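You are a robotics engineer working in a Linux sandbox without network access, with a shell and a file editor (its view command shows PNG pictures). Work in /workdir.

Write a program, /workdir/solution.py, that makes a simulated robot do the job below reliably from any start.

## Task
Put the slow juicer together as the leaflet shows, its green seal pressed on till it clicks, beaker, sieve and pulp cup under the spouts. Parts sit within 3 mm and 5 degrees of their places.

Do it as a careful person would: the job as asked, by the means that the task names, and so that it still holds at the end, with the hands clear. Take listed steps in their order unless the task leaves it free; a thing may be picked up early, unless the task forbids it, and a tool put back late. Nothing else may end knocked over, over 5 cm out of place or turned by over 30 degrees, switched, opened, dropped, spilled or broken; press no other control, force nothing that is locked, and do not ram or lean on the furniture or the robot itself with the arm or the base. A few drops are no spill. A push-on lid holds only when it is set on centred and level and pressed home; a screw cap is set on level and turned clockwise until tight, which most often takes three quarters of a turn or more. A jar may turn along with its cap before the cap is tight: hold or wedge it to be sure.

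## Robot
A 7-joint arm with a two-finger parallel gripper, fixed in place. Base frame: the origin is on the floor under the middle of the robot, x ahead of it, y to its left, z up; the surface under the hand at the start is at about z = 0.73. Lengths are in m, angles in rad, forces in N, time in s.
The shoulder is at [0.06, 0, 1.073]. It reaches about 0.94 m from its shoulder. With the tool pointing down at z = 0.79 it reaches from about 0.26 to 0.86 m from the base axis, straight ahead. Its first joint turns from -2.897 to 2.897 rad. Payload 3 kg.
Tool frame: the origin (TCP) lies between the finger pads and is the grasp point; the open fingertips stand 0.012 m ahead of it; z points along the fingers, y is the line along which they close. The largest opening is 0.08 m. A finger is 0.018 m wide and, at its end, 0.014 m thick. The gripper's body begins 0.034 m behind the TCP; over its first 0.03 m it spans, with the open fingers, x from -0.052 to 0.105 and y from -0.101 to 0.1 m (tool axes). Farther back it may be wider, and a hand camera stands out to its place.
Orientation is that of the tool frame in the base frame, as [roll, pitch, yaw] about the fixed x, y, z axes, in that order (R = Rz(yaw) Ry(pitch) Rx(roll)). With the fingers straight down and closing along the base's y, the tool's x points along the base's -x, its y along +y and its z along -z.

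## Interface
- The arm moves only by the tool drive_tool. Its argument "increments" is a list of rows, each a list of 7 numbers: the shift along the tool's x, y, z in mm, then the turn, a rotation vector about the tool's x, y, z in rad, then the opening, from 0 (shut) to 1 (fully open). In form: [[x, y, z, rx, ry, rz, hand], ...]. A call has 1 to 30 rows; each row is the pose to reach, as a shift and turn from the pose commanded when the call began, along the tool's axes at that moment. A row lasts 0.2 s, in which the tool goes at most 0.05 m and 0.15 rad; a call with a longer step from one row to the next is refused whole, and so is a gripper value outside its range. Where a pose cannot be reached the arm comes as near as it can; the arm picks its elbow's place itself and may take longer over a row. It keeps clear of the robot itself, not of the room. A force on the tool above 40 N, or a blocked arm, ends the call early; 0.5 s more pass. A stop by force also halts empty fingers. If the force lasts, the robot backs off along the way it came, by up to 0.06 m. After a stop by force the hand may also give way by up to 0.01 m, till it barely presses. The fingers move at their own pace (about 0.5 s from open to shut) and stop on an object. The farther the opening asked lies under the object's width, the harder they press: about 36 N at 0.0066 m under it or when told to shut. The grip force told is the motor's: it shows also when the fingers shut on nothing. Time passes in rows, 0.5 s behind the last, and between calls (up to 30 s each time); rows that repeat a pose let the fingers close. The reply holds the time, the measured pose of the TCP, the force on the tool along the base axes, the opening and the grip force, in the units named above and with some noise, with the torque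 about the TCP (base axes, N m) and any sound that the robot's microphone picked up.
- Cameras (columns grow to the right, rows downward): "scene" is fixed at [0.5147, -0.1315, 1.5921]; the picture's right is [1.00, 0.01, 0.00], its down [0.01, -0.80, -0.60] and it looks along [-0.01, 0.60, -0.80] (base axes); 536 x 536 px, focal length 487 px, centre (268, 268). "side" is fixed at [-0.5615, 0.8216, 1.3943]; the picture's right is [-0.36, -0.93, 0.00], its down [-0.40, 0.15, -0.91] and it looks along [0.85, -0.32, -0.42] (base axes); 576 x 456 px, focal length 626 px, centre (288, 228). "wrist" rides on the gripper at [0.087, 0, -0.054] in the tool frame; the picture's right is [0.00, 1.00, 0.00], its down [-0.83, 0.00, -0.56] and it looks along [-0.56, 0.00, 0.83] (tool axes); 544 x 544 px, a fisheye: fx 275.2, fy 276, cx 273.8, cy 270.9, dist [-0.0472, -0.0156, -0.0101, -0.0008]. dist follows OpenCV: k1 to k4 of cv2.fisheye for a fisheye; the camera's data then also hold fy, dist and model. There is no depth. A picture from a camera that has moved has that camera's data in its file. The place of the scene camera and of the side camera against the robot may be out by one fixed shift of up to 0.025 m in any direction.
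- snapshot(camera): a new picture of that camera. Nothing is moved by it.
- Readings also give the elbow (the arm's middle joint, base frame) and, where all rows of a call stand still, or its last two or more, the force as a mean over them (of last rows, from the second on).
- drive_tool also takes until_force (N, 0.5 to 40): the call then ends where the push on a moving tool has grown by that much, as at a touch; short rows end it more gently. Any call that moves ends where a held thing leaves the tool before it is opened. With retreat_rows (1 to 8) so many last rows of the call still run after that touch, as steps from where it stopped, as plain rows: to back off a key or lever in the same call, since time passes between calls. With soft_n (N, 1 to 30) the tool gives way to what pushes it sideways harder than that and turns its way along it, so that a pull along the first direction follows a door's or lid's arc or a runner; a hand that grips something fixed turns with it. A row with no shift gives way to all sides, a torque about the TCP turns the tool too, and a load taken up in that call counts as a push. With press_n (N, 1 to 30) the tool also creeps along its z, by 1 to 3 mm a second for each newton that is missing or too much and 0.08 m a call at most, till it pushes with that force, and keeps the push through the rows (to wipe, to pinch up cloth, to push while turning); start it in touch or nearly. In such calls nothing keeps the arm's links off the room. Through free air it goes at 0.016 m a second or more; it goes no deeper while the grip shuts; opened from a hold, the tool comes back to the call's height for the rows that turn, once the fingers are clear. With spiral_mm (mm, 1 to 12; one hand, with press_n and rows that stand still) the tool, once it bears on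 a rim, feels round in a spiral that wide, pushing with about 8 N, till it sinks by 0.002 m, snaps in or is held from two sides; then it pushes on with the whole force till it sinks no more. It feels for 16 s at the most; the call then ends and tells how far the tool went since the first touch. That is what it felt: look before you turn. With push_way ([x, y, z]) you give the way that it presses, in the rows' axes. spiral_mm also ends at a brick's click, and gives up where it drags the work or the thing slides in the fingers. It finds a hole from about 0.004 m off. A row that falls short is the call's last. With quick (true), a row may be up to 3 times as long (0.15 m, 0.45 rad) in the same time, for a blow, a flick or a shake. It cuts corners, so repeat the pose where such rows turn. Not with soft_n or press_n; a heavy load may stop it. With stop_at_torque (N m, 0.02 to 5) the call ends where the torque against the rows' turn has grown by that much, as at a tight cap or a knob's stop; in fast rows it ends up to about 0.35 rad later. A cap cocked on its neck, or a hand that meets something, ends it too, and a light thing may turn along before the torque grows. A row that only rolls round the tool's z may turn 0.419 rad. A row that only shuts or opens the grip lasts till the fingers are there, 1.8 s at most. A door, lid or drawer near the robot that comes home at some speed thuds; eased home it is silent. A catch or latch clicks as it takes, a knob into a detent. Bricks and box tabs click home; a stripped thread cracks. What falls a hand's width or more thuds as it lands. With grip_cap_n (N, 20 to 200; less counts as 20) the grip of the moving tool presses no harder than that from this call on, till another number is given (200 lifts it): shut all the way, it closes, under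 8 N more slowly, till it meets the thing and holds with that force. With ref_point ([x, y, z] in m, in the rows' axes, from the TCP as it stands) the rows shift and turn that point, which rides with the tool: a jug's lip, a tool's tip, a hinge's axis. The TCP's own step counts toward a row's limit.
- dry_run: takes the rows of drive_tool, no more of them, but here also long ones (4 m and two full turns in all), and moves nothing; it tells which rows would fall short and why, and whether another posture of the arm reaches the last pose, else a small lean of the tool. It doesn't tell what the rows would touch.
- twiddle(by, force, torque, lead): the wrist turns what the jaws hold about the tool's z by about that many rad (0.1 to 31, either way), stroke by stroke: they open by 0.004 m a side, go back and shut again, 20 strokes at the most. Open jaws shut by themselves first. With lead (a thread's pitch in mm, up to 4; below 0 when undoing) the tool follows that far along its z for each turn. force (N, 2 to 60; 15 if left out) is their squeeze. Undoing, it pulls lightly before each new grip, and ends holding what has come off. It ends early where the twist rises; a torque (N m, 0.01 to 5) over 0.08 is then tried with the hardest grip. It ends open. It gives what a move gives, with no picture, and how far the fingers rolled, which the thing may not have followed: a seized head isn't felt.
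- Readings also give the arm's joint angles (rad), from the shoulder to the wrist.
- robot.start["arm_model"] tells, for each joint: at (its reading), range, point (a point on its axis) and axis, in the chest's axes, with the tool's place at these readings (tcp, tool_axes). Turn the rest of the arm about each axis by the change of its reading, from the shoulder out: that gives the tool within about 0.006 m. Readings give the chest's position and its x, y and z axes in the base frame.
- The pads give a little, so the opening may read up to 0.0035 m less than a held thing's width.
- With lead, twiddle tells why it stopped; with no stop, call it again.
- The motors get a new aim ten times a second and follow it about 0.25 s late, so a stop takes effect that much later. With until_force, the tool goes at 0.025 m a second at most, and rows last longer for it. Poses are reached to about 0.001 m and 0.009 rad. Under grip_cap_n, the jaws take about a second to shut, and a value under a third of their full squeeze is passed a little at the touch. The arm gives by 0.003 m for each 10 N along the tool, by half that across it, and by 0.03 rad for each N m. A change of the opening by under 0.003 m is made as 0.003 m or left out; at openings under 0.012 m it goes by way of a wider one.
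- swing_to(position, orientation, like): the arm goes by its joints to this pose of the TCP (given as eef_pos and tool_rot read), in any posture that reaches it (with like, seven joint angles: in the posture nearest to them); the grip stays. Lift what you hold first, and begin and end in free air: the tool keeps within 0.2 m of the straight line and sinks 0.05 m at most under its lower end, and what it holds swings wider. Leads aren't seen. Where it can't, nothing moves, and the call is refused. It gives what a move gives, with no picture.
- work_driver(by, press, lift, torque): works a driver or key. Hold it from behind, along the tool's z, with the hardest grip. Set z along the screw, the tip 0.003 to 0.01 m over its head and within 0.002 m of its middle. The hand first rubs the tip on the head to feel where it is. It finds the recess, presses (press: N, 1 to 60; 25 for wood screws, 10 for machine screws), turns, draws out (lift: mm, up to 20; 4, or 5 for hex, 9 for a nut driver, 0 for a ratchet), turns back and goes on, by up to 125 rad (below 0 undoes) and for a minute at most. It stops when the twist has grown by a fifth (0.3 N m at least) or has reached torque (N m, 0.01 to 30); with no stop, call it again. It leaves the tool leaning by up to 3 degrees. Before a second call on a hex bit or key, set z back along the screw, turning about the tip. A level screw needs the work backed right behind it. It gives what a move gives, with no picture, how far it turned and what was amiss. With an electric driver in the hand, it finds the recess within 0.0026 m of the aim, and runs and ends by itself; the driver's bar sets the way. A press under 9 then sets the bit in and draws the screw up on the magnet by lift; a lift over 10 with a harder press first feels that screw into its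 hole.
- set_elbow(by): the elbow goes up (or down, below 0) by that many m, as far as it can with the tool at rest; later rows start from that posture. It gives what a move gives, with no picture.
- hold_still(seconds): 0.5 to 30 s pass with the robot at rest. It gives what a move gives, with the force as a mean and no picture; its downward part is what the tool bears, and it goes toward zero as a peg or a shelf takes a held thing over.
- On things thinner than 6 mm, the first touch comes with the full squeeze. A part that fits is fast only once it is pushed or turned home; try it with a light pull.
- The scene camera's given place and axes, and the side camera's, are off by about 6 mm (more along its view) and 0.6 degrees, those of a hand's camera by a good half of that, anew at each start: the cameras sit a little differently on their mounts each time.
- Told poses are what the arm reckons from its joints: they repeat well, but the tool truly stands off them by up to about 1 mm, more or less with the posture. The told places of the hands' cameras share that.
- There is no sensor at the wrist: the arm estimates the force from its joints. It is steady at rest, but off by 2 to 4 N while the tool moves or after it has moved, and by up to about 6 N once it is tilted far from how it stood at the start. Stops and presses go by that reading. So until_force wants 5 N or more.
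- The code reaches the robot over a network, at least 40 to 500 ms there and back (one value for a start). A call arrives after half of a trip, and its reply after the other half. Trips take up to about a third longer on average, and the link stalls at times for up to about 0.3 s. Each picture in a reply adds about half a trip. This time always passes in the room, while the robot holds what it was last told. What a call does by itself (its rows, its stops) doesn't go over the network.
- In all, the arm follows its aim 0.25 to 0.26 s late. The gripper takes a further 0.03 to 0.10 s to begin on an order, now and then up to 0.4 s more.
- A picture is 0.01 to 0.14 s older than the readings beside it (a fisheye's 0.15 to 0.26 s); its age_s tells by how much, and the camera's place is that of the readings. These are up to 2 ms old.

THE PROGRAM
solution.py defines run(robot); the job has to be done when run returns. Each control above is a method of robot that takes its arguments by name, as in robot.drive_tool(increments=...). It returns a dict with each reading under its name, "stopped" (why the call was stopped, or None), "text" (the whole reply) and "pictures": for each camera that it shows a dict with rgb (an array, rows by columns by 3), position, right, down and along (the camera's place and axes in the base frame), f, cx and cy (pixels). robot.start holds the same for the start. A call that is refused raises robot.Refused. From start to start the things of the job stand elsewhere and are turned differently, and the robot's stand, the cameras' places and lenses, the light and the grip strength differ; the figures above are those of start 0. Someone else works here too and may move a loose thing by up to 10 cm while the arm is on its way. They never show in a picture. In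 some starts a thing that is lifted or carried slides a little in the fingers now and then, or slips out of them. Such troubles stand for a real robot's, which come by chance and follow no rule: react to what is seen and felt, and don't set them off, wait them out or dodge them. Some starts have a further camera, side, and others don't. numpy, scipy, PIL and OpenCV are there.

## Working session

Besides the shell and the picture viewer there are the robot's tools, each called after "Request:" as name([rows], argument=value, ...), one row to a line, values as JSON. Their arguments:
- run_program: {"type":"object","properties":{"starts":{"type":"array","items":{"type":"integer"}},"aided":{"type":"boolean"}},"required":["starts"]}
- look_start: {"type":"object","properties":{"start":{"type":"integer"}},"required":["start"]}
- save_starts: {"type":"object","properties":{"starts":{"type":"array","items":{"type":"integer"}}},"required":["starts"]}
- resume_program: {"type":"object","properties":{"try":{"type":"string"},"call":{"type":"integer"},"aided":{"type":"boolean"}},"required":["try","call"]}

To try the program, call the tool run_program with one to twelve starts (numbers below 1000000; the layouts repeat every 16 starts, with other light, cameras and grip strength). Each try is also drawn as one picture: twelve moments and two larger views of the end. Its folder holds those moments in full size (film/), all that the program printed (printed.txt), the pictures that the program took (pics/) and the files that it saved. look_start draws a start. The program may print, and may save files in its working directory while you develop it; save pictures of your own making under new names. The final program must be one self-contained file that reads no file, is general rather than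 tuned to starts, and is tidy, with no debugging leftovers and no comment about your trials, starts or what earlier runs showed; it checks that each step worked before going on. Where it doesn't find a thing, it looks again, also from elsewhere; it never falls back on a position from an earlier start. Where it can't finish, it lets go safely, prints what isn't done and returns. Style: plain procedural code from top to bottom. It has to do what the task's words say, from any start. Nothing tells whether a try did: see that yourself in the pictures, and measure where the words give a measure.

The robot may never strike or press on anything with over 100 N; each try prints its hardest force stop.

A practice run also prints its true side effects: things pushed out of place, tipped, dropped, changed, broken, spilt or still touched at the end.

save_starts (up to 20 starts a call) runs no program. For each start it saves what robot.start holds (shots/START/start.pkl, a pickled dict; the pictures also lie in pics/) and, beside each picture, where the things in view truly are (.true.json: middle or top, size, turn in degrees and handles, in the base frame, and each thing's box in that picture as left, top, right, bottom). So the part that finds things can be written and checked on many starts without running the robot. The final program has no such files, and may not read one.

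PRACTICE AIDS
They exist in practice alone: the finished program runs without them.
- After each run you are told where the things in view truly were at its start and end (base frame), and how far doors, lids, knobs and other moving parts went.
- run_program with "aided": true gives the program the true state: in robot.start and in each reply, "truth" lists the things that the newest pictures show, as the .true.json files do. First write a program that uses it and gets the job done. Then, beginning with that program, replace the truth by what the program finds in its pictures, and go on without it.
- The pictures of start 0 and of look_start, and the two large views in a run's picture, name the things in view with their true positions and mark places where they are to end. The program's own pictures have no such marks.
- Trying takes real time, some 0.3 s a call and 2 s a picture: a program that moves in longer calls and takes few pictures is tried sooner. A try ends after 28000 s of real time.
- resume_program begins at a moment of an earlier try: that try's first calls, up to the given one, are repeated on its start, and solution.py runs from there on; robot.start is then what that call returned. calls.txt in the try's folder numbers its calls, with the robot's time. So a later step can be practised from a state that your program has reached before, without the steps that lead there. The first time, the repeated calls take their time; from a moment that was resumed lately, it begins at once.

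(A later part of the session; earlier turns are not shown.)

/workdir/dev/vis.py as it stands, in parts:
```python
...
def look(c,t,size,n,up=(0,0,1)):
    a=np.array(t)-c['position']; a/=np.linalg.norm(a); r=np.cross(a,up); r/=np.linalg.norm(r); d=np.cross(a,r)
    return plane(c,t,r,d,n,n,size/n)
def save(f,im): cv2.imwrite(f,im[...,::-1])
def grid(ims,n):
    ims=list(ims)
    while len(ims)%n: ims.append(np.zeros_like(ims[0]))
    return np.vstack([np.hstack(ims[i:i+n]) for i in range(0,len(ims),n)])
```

View /tmp/a.png

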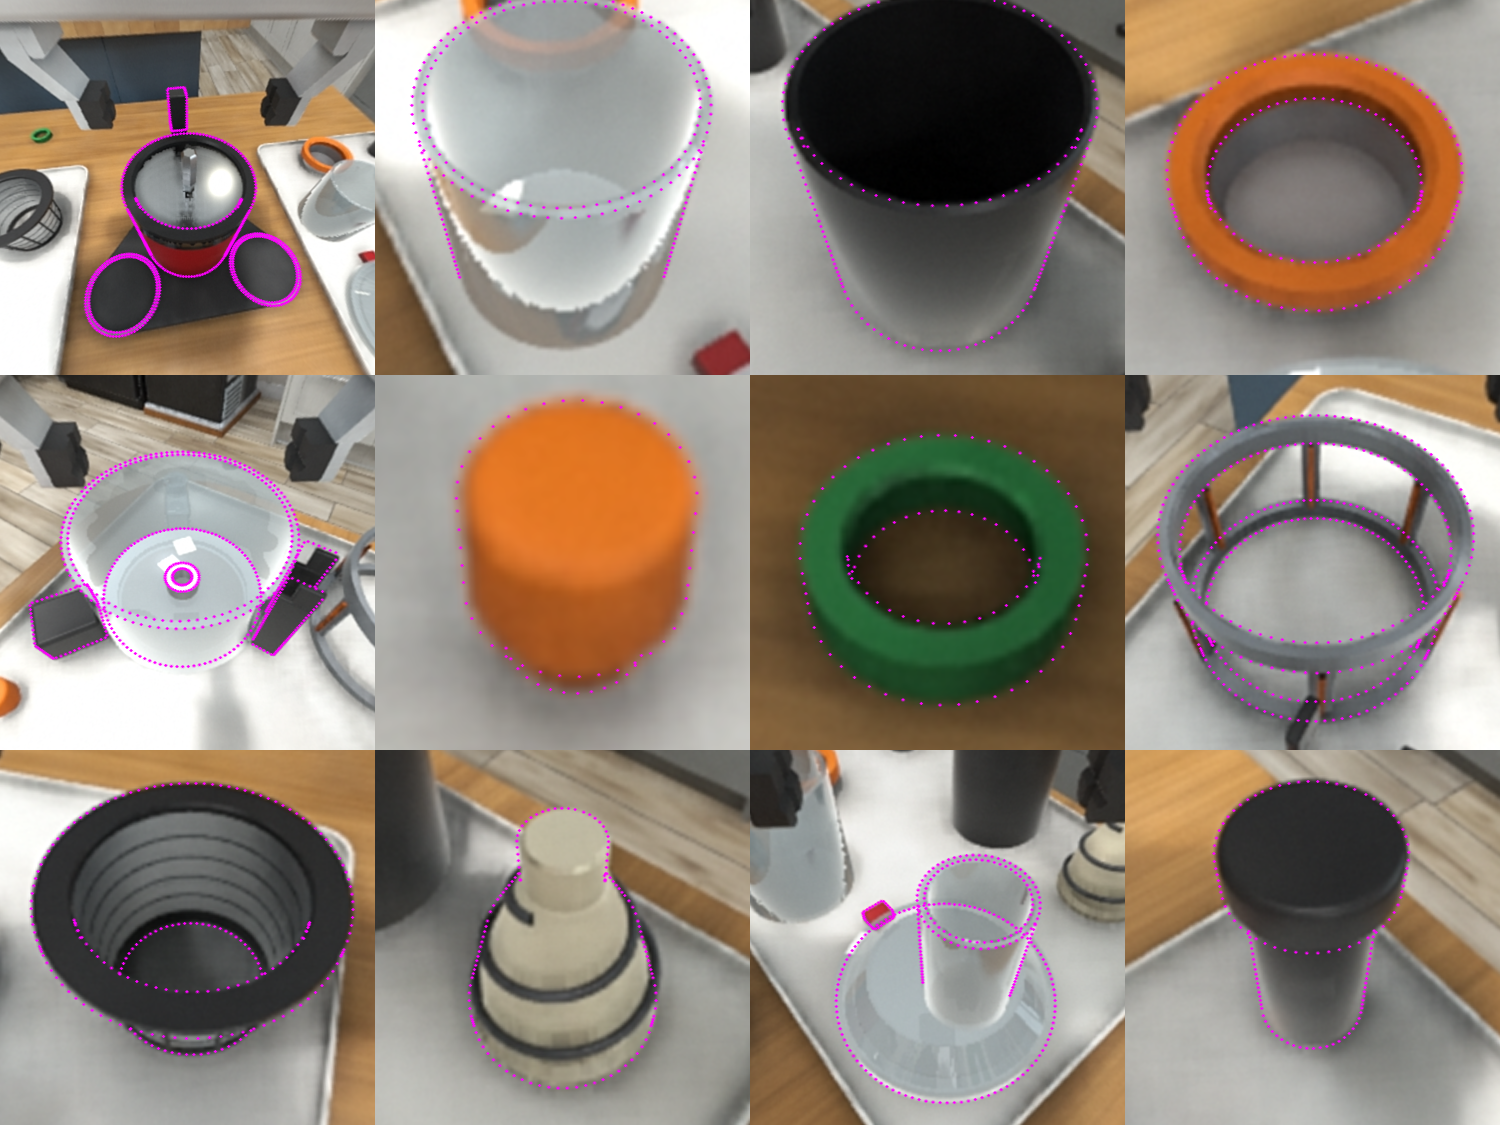

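```bash
cd /workdir; ls; ls dev runs; cat dev/base.py; cat dev/e1.py
```

```text
dev
pics
runs
shots
solution.py
start0
dev:
base.py
e1.py
meas.py
p1.py
tk.py
vis.py

runs:
002_start13
003_start14
004_start14
005_start14
006_start13
007_start13
008_start13
009_start13
010_start13
011_start13
import numpy as np, cv2, pickle, time
from scipy.spatial.transform import Rotation as Rot
DOWN = np.diag([-1.0, 1.0, -1.0])
CAM_P = np.array([0.087, 0.0, -0.054])
CAM_R = np.array([[0, -0.8269, -0.5624], [1, 0, 0], [0, -0.5624, 0.8269]])
U=np.array([1,-1,0])/2**.5; V=np.array([1,1,0])/2**.5; Z=np.array([0,0,1.])
S = {}
np.set_printoptions(precision=4,suppress=True,linewidth=200)
def rz(a): return Rot.from_rotvec([0, 0, a]).as_matrix()
def yawR(deg,lean=0): return rz(np.radians(deg)) @ Rot.from_rotvec([0,-np.radians(lean),0]).as_matrix() @ DOWN
def pose(r): return np.array(r["eef_pos"], float), Rot.from_euler("xyz", r["tool_rot"]).as_matrix()
def note(r):
    S['p'], S['R'] = pose(r); S['last']=r; return r
def init(robot,g=None):
    S['robot']=robot; note(robot.start); S['g'] = robot.start['grip_width']/0.08 if g is None else g; S['g']=min(1,S['g']); S['pics']=[]
def rows_to(way, step=0.045, turn=0.14):
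    rows = []; p, R = S['p'], S['R']
    for q, Q in way:
        w = Rot.from_matrix(R.T @ Q).as_rotvec()
        n = int(max(1, np.ceil(np.linalg.norm(q - p) / step), np.ceil(np.linalg.norm(w) / turn)))
        for k in range(1, n + 1):
            rows.append((p + (q - p) * k / n, R @ Rot.from_rotvec(w * k / n).as_matrix()))
        p, R = q, Q
    return rows
def go(way, g=None, step=0.04, turn=0.13, settle=1, **kw):
    robot=S['robot']
    if g is not None: S['g'] = g
    rows = rows_to([(np.array(q, float), Q) for q, Q in way], step, turn)
    rows += [rows[-1]] * settle
    while rows:
        part, rows = rows[:28], rows[28:]
        inc = [[*(S['R'].T @ (q - S['p']) * 1000), *Rot.from_matrix(S['R'].T @ Q).as_rotvec(), S['g']] for q, Q in part]
        r = note(robot.drive_tool(increments=[[float(v) for v in x] for x in inc], **kw))
        extra=[k for k in r if k not in ('stopped', 'text', 'time', 'eef_pos', 'tool_rot', 'contact_force', 'torque', 'grip_width', 'grip_force', 'joint angles', 'elbow', "joints allow a turn about the tool's z of", 'chest position', 'chest axes', 'truth', 'pictures','stops so far') and not k.startswith('stopped in')]
        if extra: print('   [',r['time'],{k:r[k] for k in extra},']')
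        if r['stopped'] or 'out of reach' in r['text']:
            print('   STOP',r['time'],str(r['stopped'])[:75],r['eef_pos'],r['contact_force']); break
    return r
def exact(p,R,**kw):
    p=np.array(p,float)
    for k in range(3):
        r=go([(p,R)],**kw)
        e=np.linalg.norm(S['p']-p); a=Rot.from_matrix(R.T@S['R']).magnitude()
        if r['stopped'] or (e<0.0003 and a<0.003): break
    return r
def grip(w,n=4,**kw):
    S['g']=w/0.08
    return note(S['robot'].drive_tool(increments=[[0,0,0,0,0,0,float(S['g'])]]*n,**kw))
def snap(cam='wrist',name=''):
    r=S['robot'].snapshot(camera=cam); c=r['pictures'][cam]; c['tool']=(S['p'],S['R']); c['name']=name; c['truth']=r.get('truth'); c['width']=S['last']['grip_width']; S['pics'].append(c); return c
def dump(): pickle.dump(S['pics'],open('pics.pkl','wb'))
def cam_pose(eye, target, up):
    a = np.array(target, float) - eye; a /= np.linalg.norm(a)
    right = np.cross(a, up); right /= np.linalg.norm(right)
    d = np.cross(a, right)
    R = np.column_stack([right, d, a]) @ CAM_R.T
    u,_,vt=np.linalg.svd(R); R=u@vt
    return eye - R @ CAM_P, R
def cur_yaw():
    az=np.degrees(np.arctan2(S['p'][1],S['p'][0]-.06))
    return (np.degrees(np.arctan2(-S['R'][1,0],-S['R'][0,0]))-az+135)%360-135+az
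def travel(p,yaw,h,lean=0,**kw):
    p=np.array(p,float); y0=cur_yaw(); a=np.r_[S['p'][:2],max(h,S['p'][2])]; b=np.r_[p[:2],h]
    way=[(a,S['R']),((a+b)/2,yawR((y0+yaw)/2)),(b,yawR(yaw,lean))]
    go(way,settle=0,**kw)
    return exact(p,yawR(yaw,lean),**kw)
def st(label=''):
    r=S['last']; print(label,'t',r['time'],'p',r['eef_pos'],'F',r['contact_force'],'w',r['grip_width'],r['grip_force'])
def truth(c,n):
    for t in c['truth']:
        if t['name']==n: return t
def things(robot):
    T={t['name']:t for t in robot.start['truth']}
    return T
def xy(t): return np.array([*t['centre'][:2],0.])
def lower(z,f=6,step=0.004):
    p=S['p'].copy(); p[2]=z
    r=go([(p,S['R'])],step=step,until_force=f,settle=0); st('lower'); return r
def up(z,**kw):
    p=S['p'].copy(); p[2]=z
    return go([(p,S['R'])],**kw)
def show(c,*names):
    for n in names:
        t=truth(c,n); print('   truth',n,t and (t['centre'],t['yaw'],t['tilt'],t['foot_top_z']))
def probe(p,yaw,z0,z1,label,f=6):
    exact([p[0],p[1],z0],yawR(yaw),step=.02)
    r=go([([p[0],p[1],z1],yawR(yaw))],step=.001,until_force=f,settle=0); st(label)
    z=S['p'][2]; up(z0); return z
def run(robot):
    init(robot)
    A=np.array([.427,.357,0])+V*.0142
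    o=np.array([.713,.153,0])
    up(.8)
    travel(o+Z*.86,10,1.0,g=.9); exact(o+Z*.8125,yawR(10),step=.01)
    grip(0,5,grip_cap_n=200); st('gripped'); up(.83)
    z0=probe(o,10,.818,.805,'tray')
    travel(A+Z*1.03,45,1.05); L=z0-.734
    for lab,q,h in [('shaft',A,.886),('hub',A+U*.0245,.8746),('floor',A+U*.032,.862),('rim',A+U*.06,.927)]:
        travel(q+Z*(h+L+.006),45,1.03)
        z=probe(q,45,h+L+.006,h+L-.008,lab); print('==',lab,z-L)
    dump()
```

```bash
cd /workdir; cat dev/p1.py; cat dev/tk.py; cat dev/vis.py; cat /tmp/sh.py
```

```text
import cv2
import numpy as np
from scipy.spatial.transform import Rotation

MM = 0.001
X, Y, Z = np.eye(3)
DOWN = np.diag([-1.0, 1.0, -1.0])

# ---------------------------------------------------------------- the parts
# Millimetres, origin in the middle of the foot, z up, y toward the juicer's back.
#   body:  opaque profile (radius, height), counter-clockwise
#   rings: further visible circles (radius, height, x, y)
#   tubes: clear cylinders (radius, bottom, top, x, y)
#   boxes: opaque blocks (bearing in degrees, near, far, left, right, bottom, top)
SEAT = {"beaker": (-82.7, -57.9, 8.0), "cup": (82.7, -57.9, 8.0)}
SHAPES = {
    "motor": dict(
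        body=[(0, 8), (55, 8), (55, 127.3), (54.3, 128), (46, 128), (46, 122), (0, 122)],
        rings=[(r, z, x, y) for x, y, _ in SEAT.values() for r, z in ((40.6, 11.3), (37.4, 10.5))],
        boxes=[(90, 57, 71, -7.5, 7.5, 130, 165)]),
    "beaker": dict(rings=[(36, 82, 0, 0), (33.5, 82, 0, 0)], tubes=[(36, 5, 78, 0, 0)]),
    "cup": dict(body=[(0, 0), (35, 0), (36, 1), (36, 81.3), (35.3, 82), (33.5, 82), (33.5, 3), (0, 3)]),
    "sieve": dict(body=[(0, 0), (25, 0), (30, 16), (37, 16), (37, 25.4), (36.4, 26), (31, 26), (28, 23), (28, 16), (23, 2), (0, 2)],
                  rings=[(28, 17, 0, 0)]),
    "bowl": dict(rings=[(56, 75, 0, 0), (53, 75, 0, 0), (53, 10, 0, 0), (11, 22, 0, 0), (6.3, 22, 0, 0)],
                 boxes=[(90, 56, 70, 9.5, 12, 8, 80), (90, 56, 70, -12, -9.5, 8, 80), (-35, 56, 88, -13, 13, 8, 32)]),
    "stopper": dict(body=[(0, 0), (5, 0), (6, 1.5), (6, 9), (9, 9), (9, 20.8), (7.8, 22), (0, 22)]),
    "seal": dict(body=[(11.5, 0), (17, 0), (17, 8.6), (16.6, 9), (11.5, 9)]),
    "frame": dict(body=[(46, 46), (50.5, 46), (50.5, 56), (46, 56)], base=[(46, 0), (50.5, 0), (50.5, 8), (46, 8)]),
    "strainer": dict(body=[(30.6, 0), (33, 0), (41.5, 57.5), (52, 57.5), (52, 61.5), (39.5, 61.5), (39.5, 57.5)]),
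    "auger": dict(body=[(0, 0), (28, 0), (29, 2), (29, 8), (20, 42), (10, 61), (10, 74), (9, 75), (0, 75)]),
    "lid": dict(rings=[(60, 6, 0, 0), (21, 95, 0, -15), (18.5, 95, 0, -15)], tubes=[(21, 35, 92, 0, -15)],
                boxes=[(90, 60, 71, -7.5, 7.5, 3, 10)]),
    "pusher": dict(body=[(0, 0), (15.5, 0), (17, 1.5), (17, 66), (22, 66), (22, 76.3), (20.3, 78), (0, 78)]),
}


# ---------------------------------------------------------------- geometry
def turn(vector):
    return Rotation.from_rotvec(vector).as_matrix()


def turn_between(a, b):
    """Rotation vector, in base axes, that takes orientation a to orientation b."""
    return Rotation.from_matrix(b @ a.T).as_rotvec()


def unit(v):
    return v / np.maximum(np.linalg.norm(v, axis=-1, keepdims=True), 1e-12)


# ---------------------------------------------------------------- cameras
def make_view(picture, tool=None, opening=0.0):
    axes = Rotation.from_matrix(np.column_stack([picture[k] for k in ("right", "down", "along")])).as_matrix()
    image = cv2.GaussianBlur(np.asarray(picture["rgb"], np.float32), (0, 0), 0.8)
    return dict(picture, told=(np.array(picture["position"], float), axes), image=image, tool=tool, opening=opening)


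def camera(view):
    """Place and axes of a view's camera, with the measured error of the wrist mount taken out."""
    place, axes = view["told"]
    if view["tool"] is None:
        return place, axes
    return place + axes @ STATE["mount"][:3], axes @ turn(STATE["mount"][3:])


def project(view, points):
    place, axes = camera(view)
    x, y, z = np.moveaxis((points - place) @ axes, -1, 0)
    off = np.hypot(x, y) + 1e-12
    if "dist" in view:
        angle = np.minimum(np.arctan2(off, z), 1.3)
        k1, k2, k3, k4 = view["dist"]
        sq = angle * angle
        scale = angle * (1 + sq * (k1 + sq * (k2 + sq * (k3 + sq * k4)))) / off
    else:
        scale = 1 / np.maximum(z, 1e-3)
    return np.stack([view["cx"] + view["f"] * scale * x, view["cy"] + view.get("fy", view["f"]) * scale * y], -1)


def sample(image, pixels):
    flat = pixels.reshape(len(pixels), -1, 2).astype(np.float32)
    values = cv2.remap(image, flat[..., 0], flat[..., 1], cv2.INTER_CUBIC, borderMode=cv2.BORDER_REPLICATE)
    return values.reshape(pixels.shape[:-1] + image.shape[2:])


def behind_box(eye, points, low, high):
    """Which points an axis-parallel box hides from the eye."""
    ray = points - eye
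    ray = np.where(np.abs(ray) < 1e-9, 1e-9, ray)
    a, b = (np.array(low) - eye) / ray, (np.array(high) - eye) / ray
    enter, leave = np.minimum(a, b).max(-1), np.maximum(a, b).min(-1)
    return (enter < leave) & (enter < 1) & (leave > 0)


def in_sight(view, points):
    """Which points lie inside the picture and are not hidden by the hand."""
    pixels = project(view, points)
    rows, cols = view["image"].shape[:2]
    seen = (pixels > 4).all(-1) & (pixels < (cols - 5, rows - 5)).all(-1)
    if view["tool"] is None:
        return seen
    seen &= np.hypot(pixels[..., 0] - view["cx"], pixels[..., 1] - view["cy"]) < 0.47 * cols
    place, axes = view["tool"]
    eye, local = (camera(view)[0] - place) @ axes / MM, (points - place) @ axes / MM
    seen &= ~behind_box(eye, local, (-30, -105, -100), (26, 105, -33))
    pad = view["opening"] / MM / 2
    for side in (1, -1):
        for inner, outer, back, front in ((0.5, 15, -9, 13), (8, 22, -18, -8), (12, 28, -35, -17)):
            y = sorted((side * (pad + inner), side * (pad + outer)))
            seen &= ~behind_box(eye, local, (-10.5, y[0], back), (10.5, y[1], front))
    return seen


# ---------------------------------------------------------------- outlines
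def ring_points(radius, height, x=0.0, y=0.0):
    angle = np.linspace(0, 2 * np.pi, int(24 + 1.5 * radius), endpoint=False)
    out = np.column_stack([np.cos(angle), np.sin(angle), 0 * angle])
    return radius * out + (x, y, height), np.cross(Z, out), out


def limb_points(eye, start, end):
    """Points and tangents of the two lines where a cone's side turns away from the eye."""
    (r0, z0), (r1, z1) = start, end
    if abs(z1 - z0) < 4:
        return []
    cosine = (r0 + (r1 - r0) * (eye[2] - z0) / (z1 - z0)) / max(np.hypot(*eye[:2]), 1e-6)
    if abs(cosine) > 0.98:
        return []
    lines = []
    for side in (1, -1):
        angle = np.arctan2(eye[1], eye[0]) + side * np.arccos(cosine)
        out = np.array([np.cos(angle), np.sin(angle), 0])
        lines.append(line_points(r0 * out + z0 * Z, r1 * out + z1 * Z))
    return lines


def line_points(start, end):
    count = int(2 + np.linalg.norm(end - start) / 3)
    share = (np.arange(count)[:, None] + 0.5) / count
    return start + share * (end - start), np.tile(unit(end - start), (count, 1))


def profile_outline(profile, eye):
    lines = []
    for k, (radius, height) in enumerate(profile):
        before, after = profile[k - 1], profile[(k + 1) % len(profile)]
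        if radius == 0:
            continue
        points, tangents, out = ring_points(radius, height)
        sight = np.column_stack([((eye - points) * out).sum(1), eye[2] - points[:, 2]])
        facing = [sight @ (z1 - z0, r0 - r1) > 0 for (r0, z0), (r1, z1) in ((before, profile[k]), (profile[k], after))]
        edge = facing[0] != facing[1]
        lines += [(points[edge], tangents[edge])] + limb_points(eye, profile[k], after)
    return lines


def box_frame(box):
    bearing, near, far, left, right, bottom, top = box
    return turn(np.radians(bearing) * Z), np.array([near, left, bottom], float), np.array([far, right, top], float)


def box_outline(box, eye):
    axes, low, high = box_frame(box)
    local = eye @ axes
    facing = np.array([local < low, local > high])
    lines = []
    for along in range(3):
        a, b = (along + 1) % 3, (along + 2) % 3
        for i in (0, 1):
            for j in (0, 1):
                if facing[i, a] != facing[j, b] and high[along] - low[along] > 4:
                    start = low.copy()
                    start[a], start[b] = (low, high)[i][a], (low, high)[j][b]
                    end = start.copy()
                    end[along] = high[along]
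                    lines.append(line_points(axes @ start, axes @ end))
    return lines


def solid_mask(shape):
    """The inside of a shape's profiles, in quarter millimetres of radius and height."""
    if "mask" not in shape:
        mask = np.zeros((720, 280), np.uint8)
        for key in ("body", "base"):
            if key in shape:
                cv2.fillPoly(mask, [np.round(np.array(shape[key]) * 4).astype(np.int32) + (0, 8)], 1)
        shape["mask"] = cv2.erode(mask, np.ones((5, 5), np.uint8))
    return shape["mask"]


def hidden_by(shape, eye, points):
    """Which points (in the shape's frame, mm) its opaque pieces hide from the eye."""
    hidden = np.zeros(len(points), bool)
    if "body" in shape:
        mask = solid_mask(shape)
        steps = points[:, None] + unit(eye - points)[:, None] * np.arange(1.0, 150, 1.5)[:, None]
        radius = np.minimum(np.hypot(steps[..., 0], steps[..., 1]) * 4, mask.shape[1] - 1).astype(int)
        height = np.clip(steps[..., 2] * 4 + 8, 0, mask.shape[0] - 1).astype(int)
        hidden |= mask[height, radius].any(1)
    for box in shape.get("boxes", ()):
        axes, low, high = box_frame(box)
        hidden |= behind_box(eye @ axes, points @ axes, low + 0.4, high - 0.4)
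    return hidden


def outline(shape, pose, view, others=()):
    """Points and tangents, in the base frame, of the edges that a part shows in a view."""
    place, axes = pose
    eye = (camera(view)[0] - place) @ axes / MM
    lines = [ring_points(*ring)[:2] for ring in shape.get("rings", ())]
    for key in ("body", "base"):
        lines += profile_outline(shape.get(key, ()), eye)
    for radius, bottom, top, x, y in shape.get("tubes", ()):
        lines += [(p + (x, y, 0), t) for p, t in limb_points(eye - (x, y, 0), (radius, bottom), (radius, top))]
    for box in shape.get("boxes", ()):
        lines += box_outline(box, eye)
    points, tangents = (np.vstack(column) for column in zip(*lines))
    keep = ~hidden_by(shape, eye, points)
    points, tangents = place + points * MM @ axes.T, tangents @ axes.T
    for other, (place, axes) in others:
        keep &= ~hidden_by(other, (camera(view)[0] - place) @ axes / MM, (points - place) @ axes / MM)
    keep &= in_sight(view, points)
    return points[keep], tangents[keep]


def normals_in(view, points, tangents):
    pixels = project(view, points)
    along = unit(project(view, points + 0.1 * MM * tangents) - pixels)
    return pixels, np.stack([along[..., 1], -along[..., 0]], -1)


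def contrast(view, pixels, normals):
    """Colour step across an edge, with dark places given a fair say."""
    a, b = sample(view["image"], pixels + 0.6 * normals), sample(view["image"], pixels - 0.6 * normals)
    return np.linalg.norm(a - b, axis=-1) * np.sqrt(120 / (np.abs(a + b).mean(-1) / 2 + 20))


def nearest_edges(view, points, tangents, reach):
    """Distance (px) from each outline point to its edge in the picture, the edge's weight, and px per metre."""
    pixels, normals = normals_in(view, points, tangents)
    steps = np.arange(-reach - 0.5, reach + 0.6, 0.5)
    strength = contrast(view, pixels[:, None] + steps[:, None] * normals[:, None], normals[:, None])
    left, mid, right = strength[:, :-2], strength[:, 1:-1], strength[:, 2:]
    merit = np.where((mid >= left) & (mid >= right), np.minimum(mid, 40), 0) * np.exp(-(steps[1:-1] / reach) ** 2)
    row, best = np.arange(len(points)), merit.argmax(1)
    left, mid, right = left[row, best], mid[row, best], right[row, best]
    offset = steps[1:-1][best] + 0.25 * (left - right) / np.minimum(left - 2 * mid + right, -1e-6)
    weight = np.where(merit[row, best] > 0, mid ** 2 / (mid ** 2 + 64), 0)
    slope = np.column_stack([((project(view, points + 1e-5 * e) - pixels) * normals).sum(1) for e in (X, Y, Z)]) / 1e-5
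    return np.where(weight > 0, offset, 0), weight, slope


def robust_step(jacobian, offset, weight, scale, sigma, gone):
    """Gauss-Newton step that ignores stray edges and keeps within sigma of the first guess."""
    step, stiffness = np.zeros(len(sigma)), np.diag(1 / sigma ** 2)
    for _ in range(6):
        w = 0.25 * weight / (1 + ((offset - jacobian @ step) / scale) ** 2) ** 2
        step = np.linalg.solve(jacobian.T * w @ jacobian + stiffness, jacobian.T * w @ offset - stiffness @ gone)
    return step


def fit_pose(shape, views, pose, sigma, reaches=(4, 3, 2, 2), pivot=None, frame=np.eye(3), others=(), mount_sigma=None):
    """Fit a part's outline to the pictures; sigma bounds shift and turn along the frame's axes.
    With mount_sigma the wrist camera's mount is fitted too. Gives the pose and the share of the outline found."""
    place, axes = pose
    pivot = place if pivot is None else pivot
    sigma = np.maximum(np.r_[sigma, [] if mount_sigma is None else mount_sigma], 1e-7)
    gone, support = np.zeros(len(sigma)), 0.0
    for reach in reaches:
        rows = []
        for view in views:
            points, tangents = outline(shape, (place, axes), view, others)
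            if len(points) == 0:
                continue
            offset, weight, slope = nearest_edges(view, points, tangents, reach)
            eye, eye_axes = camera(view)
            columns = [slope @ frame, np.cross(points - pivot, slope) @ frame]
            if mount_sigma is not None:
                columns += [-slope @ eye_axes, -np.cross(points - eye, slope) @ eye_axes]
            rows.append((np.hstack(columns), offset, weight))
        if sum(len(row[1]) for row in rows) < 15:
            return pose, 0.0
        jacobian, offset, weight = (np.concatenate(column) for column in zip(*rows))
        step = robust_step(jacobian, offset, weight, 0.5 * reach, sigma, gone)
        gone += step
        spin = turn(frame @ step[3:6])
        place, axes = pivot + spin @ (place - pivot) + frame @ step[:3], spin @ axes
        pivot = pivot + frame @ step[:3]
        if mount_sigma is not None:
            STATE["mount"] = STATE["mount"] + step[6:]
        support = np.mean(weight * (np.abs(offset - jacobian @ step) < 0.9))
    return (place, axes), support


STATE = {"mount": np.zeros(6)}
import sys,pickle; sys.path.insert(0,'/workdir/dev')
from p1 import *
import vis
np.set_printoptions(precision=2,suppress=True,linewidth=200)
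U=np.array([1,-1,0])/2**.5; V=np.array([1,1,0])/2**.5
def mv(c): return make_view(c,c['tool'],c.get('width',0.08))
def crop(v,t,size,n,draw=()):
    eye=camera(v)[0]; a=unit(t-eye); r=unit(np.cross(a,Z) if abs(a[2])<.995 else np.cross(a,V)); d=np.cross(a,r)
    g=(np.arange(n)-n/2+.5)*size/n; P=t+g[None,:,None]*r+g[:,None,None]*d
    im=sample(np.ascontiguousarray(v['rgb']),project(v,P)).copy()
    for shape,pose in draw:
        p,_=outline(shape,pose,v); q=eye+(p-eye)*(((t-eye)@a)/((p-eye)@a))[:,None]-t
        for x,y in zip(q@r,q@d): cv2.circle(im,(int(round((x/size*n+n/2-.5)*16)),int(round((y/size*n+n/2-.5)*16))),14,(255,0,255),-1,cv2.LINE_AA,4)
    return im
def label(im,s): cv2.putText(im,s,(4,14),0,.45,(0,0,0),3); cv2.putText(im,s,(4,14),0,.45,(255,255,0),1); return im
NAMES={'motor':'juicer motor','beaker':'juice beaker','cup':'pulp cup','sieve':'froth sieve','bowl':'juicer bowl','stopper':'spout stopper','seal':'green seal','frame':'wiper frame','strainer':'juicer strainer','auger':'auger','lid':'chute lid','pusher':'fruit pusher'}
OFFS={'motor':14.2,'bowl':-4.1,'lid':-5.5}
def true_pose(n,t):
    R=turn(np.radians(t['yaw'])*Z); p=np.array([*t['centre'][:2],t['foot_top_z'][0]])+R@Y*OFFS.get(n,0)*MM
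    return p,R
import numpy as np, cv2
def project(c,P):
    P=np.asarray(P,float); d=P-c['position']
    x=d@c['right']; y=d@c['down']; z=d@c['along']
    if c.get('model')=='fisheye':
        r=np.hypot(x,y)+1e-12; th=np.arctan2(r,z); k=c['dist']; t2=th*th
        td=th*(1+t2*(k[0]+t2*(k[1]+t2*(k[2]+t2*k[3]))))
        return np.stack([c['cx']+c['f']*td*x/r, c['cy']+c['fy']*td*y/r],-1)
    return np.stack([c['cx']+c['f']*x/z, c['cy']+c['f']*y/z],-1)
def plane(c,o,a,b,w,h,res):
    X,Y=np.meshgrid((np.arange(w)-w/2+.5)*res,(np.arange(h)-h/2+.5)*res)
    uv=project(c,np.array(o)+X[...,None]*a+Y[...,None]*b).astype(np.float32)
    return cv2.remap(c['rgb'],uv[...,0],uv[...,1],cv2.INTER_CUBIC)
def look(c,t,size,n,up=(0,0,1)):
    a=np.array(t)-c['position']; a/=np.linalg.norm(a); r=np.cross(a,up); r/=np.linalg.norm(r); d=np.cross(a,r)
    return plane(c,t,r,d,n,n,size/n)
def save(f,im): cv2.imwrite(f,im[...,::-1])
def grid(ims,n):
    ims=list(ims)
    while len(ims)%n: ims.append(np.zeros_like(ims[0]))
    return np.vstack([np.hstack(ims[i:i+n]) for i in range(0,len(ims),n)])
import sys; sys.path.insert(0,'/workdir/dev')
from meas import *
P=pickle.load(open(sys.argv[1]+'/pics.pkl','rb'))
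print([(i,c['name']) for i,c in enumerate(P)])
idx=[int(a) for a in sys.argv[2].split(',')] if len(sys.argv)>2 else range(len(P))
n=int(sys.argv[3]) if len(sys.argv)>3 else 3
ims=[]
for i in idx:
    im=P[i]['rgb']
    im=cv2.resize(im[::-1,::-1][70:474,70:474] if 'fy' in P[i] else im,(1500//n,1500//n),interpolation=cv2.INTER_CUBIC).copy(); cv2.putText(im,f"{i} {P[i]['name']}",(5,15),0,.5,(255,255,0),1); ims.append(im)
save('/tmp/a.png',grid(ims,n))
```

View /workdir/start0/pics/000_scene.png

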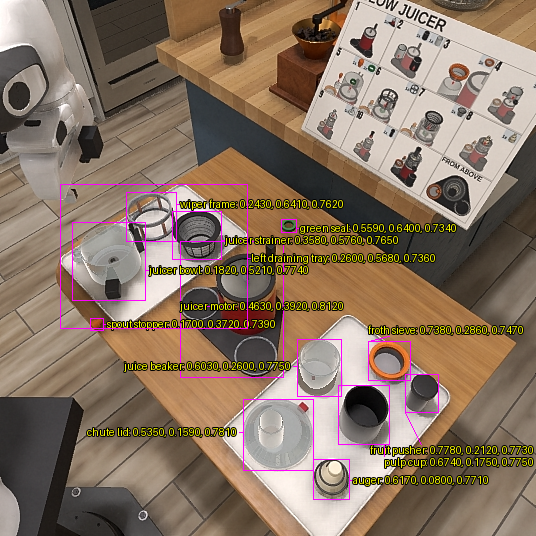

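```bash
cd /workdir; ls runs/009_start13 runs/009_start13/* | head -60; cat runs/009_start13/printed.txt; tail -30 runs/009_start13/calls.txt | cut -c1-200; ls pics shots/13 shots/13/pics
```

```text
runs/009_start13/calls.txt
runs/009_start13/film.png
runs/009_start13/pics.pkl
runs/009_start13/printed.txt
runs/009_start13/solution.py

runs/009_start13:
calls.txt
film
film.png
pics
pics.pkl
printed.txt
solution.py

runs/009_start13/film:
00_113s.png
01_120s.png
02_127s.png
03_135s.png
04_142s.png
05_151s.png
06_151s.png
07_159s.png
08_169s.png
09_182s.png
10_192s.png
11_194s.png

runs/009_start13/pics:
150_wrist.json
150_wrist.png
155_wrist.json
155_wrist.png
161_wrist.json
161_wrist.png
163_wrist.json
163_wrist.png
166_wrist.json
166_wrist.png
168_wrist.json
168_wrist.png
grip 0.0370 t 173.1 p [0.3463, 0.7163, 0.7454] F [2.4, -0.3, -0.7] w 0.0369 0.0
grip 0.0335 t 174.6 p [0.3463, 0.7163, 0.7454] F [2.3, -0.3, -0.6] w 0.0341 0.1
grip 0.0300 t 176.1 p [0.3463, 0.7164, 0.7455] F [2.4, 0.0, -0.4] w 0.0298 1.1
   truth green seal ([0.347, 0.717, 0.789], 33.0, 0, [0.784, 0.793])
 t 177.4 p [0.3463, 0.7166, 0.7999] F [1.8, -0.4, -0.2] w 0.0298 1.6
   truth green seal ([0.437, 0.367, 0.939], 33.0, 0, [0.934, 0.943])
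   STOP 189.5 stopped in row 17: the force on the tool changed by as much as was asked; t [0.4378, 0.3675, 0.893] [2.6, -0.2, 3.0]
lower t 189.5 p [0.4378, 0.3675, 0.893] F [2.6, -0.2, 3.0] w 0.0329 11.1
   truth green seal ([0.438, 0.368, 0.882], 33.0, 0, [0.877, 0.887])
   truth green seal ([0.437, 0.368, 0.874], 31.0, 26, [0.859, 0.888])
   truth green seal ([0.437, 0.368, 0.874], 31.0, 26, [0.859, 0.888])
108 153.8 s snapshot
109 155.8 s drive_tool
110 157.1 s drive_tool
111 158.2 s drive_tool
112 159.3 s drive_tool
113 162.4 s drive_tool
114 164.5 s drive_tool
115 165.7 s drive_tool
116 166.8 s drive_tool
117 167.0 s snapshot
118 169.0 s drive_tool
119 170.1 s drive_tool
120 171.2 s drive_tool
121 171.3 s snapshot
122 173.1 s drive_tool
123 174.6 s drive_tool
124 176.1 s drive_tool
125 177.4 s drive_tool
126 177.6 s snapshot
127 181.6 s drive_tool
128 182.9 s drive_tool
129 184.0 s drive_tool
130 185.1 s drive_tool
131 185.3 s snapshot
132 189.5 s drive_tool
133 189.7 s snapshot
134 191.5 s drive_tool
135 191.7 s snapshot
136 193.1 s drive_tool
137 193.3 s snapshot
pics:

shots/13:
pics
start.pkl

shots/13/pics:
000_scene.json
000_scene.png
000_scene.true.json
000_side.json
000_side.png
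000_side.true.json
000_wrist.json
000_wrist.png
000_wrist.true.json
```

```bash
cd /workdir; cat dev/meas.py; python3 /tmp/sh.py runs/009_start13 0,1,2,3,4,5 3
```

```text
import sys; sys.path.insert(0,'/workdir/dev')
from vis import *; import pickle
from scipy.spatial.transform import Rotation as Rot
from scipy.optimize import least_squares
from scipy.ndimage import map_coordinates
def fix(c,d):
    R=np.column_stack([c['right'],c['down'],c['along']]); u,_,vt=np.linalg.svd(R); R=u@vt
    R2=R@Rot.from_rotvec(d[3:6]).as_matrix()
    return dict(c,position=c['position']+R@d[:3],right=R2[:,0],down=R2[:,1],along=R2[:,2])
def samp(im,uv):
    return np.stack([map_coordinates(im[...,k],[uv[...,1],uv[...,0]],order=1,mode='nearest') for k in range(im.shape[2])],-1)
def circ(x,y,z,r,a): return np.stack([x+r*np.cos(a),y+r*np.sin(a),z+0*a],-1)
def edges(c,uv,n,rng,sign=0):
    if 'sm' not in c: c['sm']=cv2.GaussianBlur(c['rgb'].astype(np.float32),(0,0),0.7)
    s=np.arange(-rng-1,rng+1.01,0.25)
    v=samp(c['sm'],uv[:,None]+n[:,None]*s[None,:,None])
    g=v[:,4:]-v[:,:-4]; s=s[2:-2]
    g=np.linalg.norm(g,axis=-1) if sign==0 else sign*g.sum(-1)/1.73
    k=np.argmax(g[:,1:-1],1)+1; i=np.arange(len(k))
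    a,b,cc=g[i,k-1],g[i,k],g[i,k+1]
    off=np.clip(0.5*(a-cc)/np.minimum(a-2*b+cc,-1e-6),-1,1)
    ok=(b>=a)&(b>=cc)&(b>3)
    return uv+n*(s[k]+off*.25)[:,None],ok
def fit(P,items,x0,model,rngs=(10,6,4,3,2,2),prior=None):
    """items: (pic index, circle key, side, sign); model(x)->(delta,{key:(x,y,z,r)})"""
    x=np.array(x0,float)
    for rng in rngs:
        d,C=model(x); obs=[]
        for i,key,side,sign in items:
            c=fix(P[i],d); cx,cy,cz,r=C[key]
            a=np.linspace(0,2*np.pi,72,endpoint=False)
            pts=circ(cx,cy,cz,r,a); f=((c['position']-pts)[:,:2]*np.c_[np.cos(a),np.sin(a)]).sum(1)/np.linalg.norm(c['position']-pts,axis=1)
            if side=='far': a=a[f<-0.03]
            if side=='near': a=a[f>0.03]
            if len(a)==0: continue
            uv=project(c,circ(cx,cy,cz,r,a)); t=project(c,circ(cx,cy,cz,r,a+1e-3))-uv; t/=np.linalg.norm(t,axis=1)[:,None]
            n=np.c_[t[:,1],-t[:,0]]; o=project(c,circ(cx,cy,cz,r+1e-4,a))-uv; n*=np.sign((n*o).sum(1))[:,None]
            e,ok=edges(P[i],uv,n,rng,sign)
            obs.append((i,key,a[ok],e[ok],n[ok]))
        def res(x):
            d,C=model(x); cams={i:fix(P[i],d) for i in {o[0] for o in obs}}
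            r=[((project(cams[i],circ(*C[key],a))-e)*n).sum(1) for i,key,a,e,n in obs]
            if prior is not None: r.append(prior(x))
            return np.concatenate(r)
        s=least_squares(res,x,loss='cauchy',f_scale=max(.4,rng/4),x_scale=1e-3); x=s.x
    print('med res',np.median(abs(s.fun)),len(s.fun))
    return x
U=np.array([1,-1,0])/2**.5; V=np.array([1,1,0])/2**.5; Z=np.array([0,0,1.])
def ruled(c,o,a,b,size,n,step=0.01):
    """plane view with grid; a right, b up"""
    im=plane(c,o,a,-b,n,n,size/n).copy(); ov=im.copy()
    for k in range(-int(size/2/step),int(size/2/step)+1):
        p=int(round(n/2-.5+k*step/size*n)); col=(255,0,255) if k%5==0 else (0,255,255)
        cv2.line(ov,(p,0),(p,n),col,1); cv2.line(ov,(0,p),(n,p),col,1)
        if k%2==0:
            cv2.putText(im,'%d'%round(k*step*1000),(p+1,10),0,.35,(255,255,0),1); cv2.putText(im,'%d'%round(-k*step*1000),(1,p-1),0,.35,(255,255,0),1)
    return cv2.addWeighted(im,.75,ov,.25,0)
[(0, 'seal held'), (1, 'seal over'), (2, 'seal down'), (3, 'seal rel'), (4, 'seal done')]Traceback (most recent call last):
  File "/tmp/sh.py", line 9, in <module>
    im=P[i]['rgb']
       ~^^^
IndexError: list index out of range
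```

View /tmp/a.png

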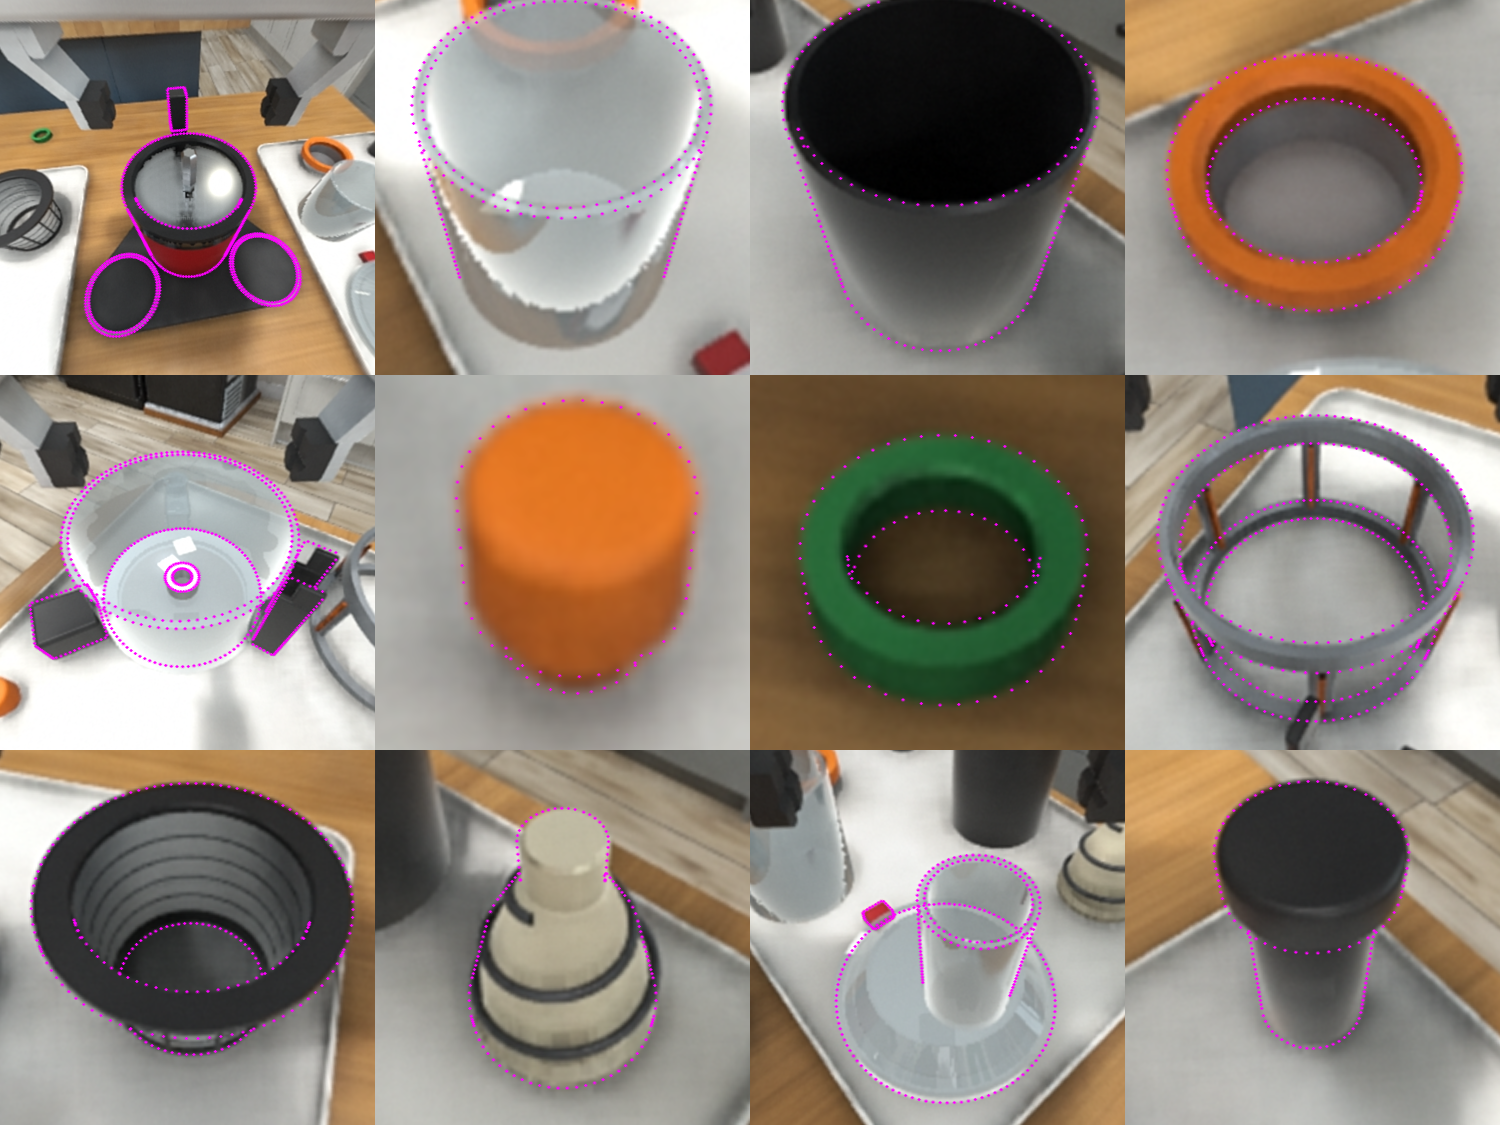

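```bash
cd /workdir; cat > /tmp/z.py <<'E'
import sys; sys.path.insert(0,'/workdir/dev')
from meas import *
P=pickle.load(open(sys.argv[1]+'/pics.pkl','rb'))
print([(i,c['name']) for i,c in enumerate(P)])
idx=[int(a) for a in sys.argv[2].split(',')] if len(sys.argv)>2 and sys.argv[2]!='all' else range(len(P))
n=int(sys.argv[3]) if len(sys.argv)>3 else 3
size=float(sys.argv[4]) if len(sys.argv)>4 else .08
dz=float(sys.argv[5]) if len(sys.argv)>5 else .015
ims=[]
for i in idx:
    c=P[i]; p,R=c['tool']
    im=look(c,p+R[:,2]*dz,size,1500//n,up=-R[:,2]).copy(); cv2.putText(im,f"{i} {P[i]['name']}",(5,15),0,.5,(255,255,0),1); ims.append(im)
save('/tmp/a.png',grid(ims,n))
E
python3 /tmp/z.py runs/009_start13 all 3 .09
```

```text
[(0, 'seal held'), (1, 'seal over'), (2, 'seal down'), (3, 'seal rel'), (4, 'seal done')]
```

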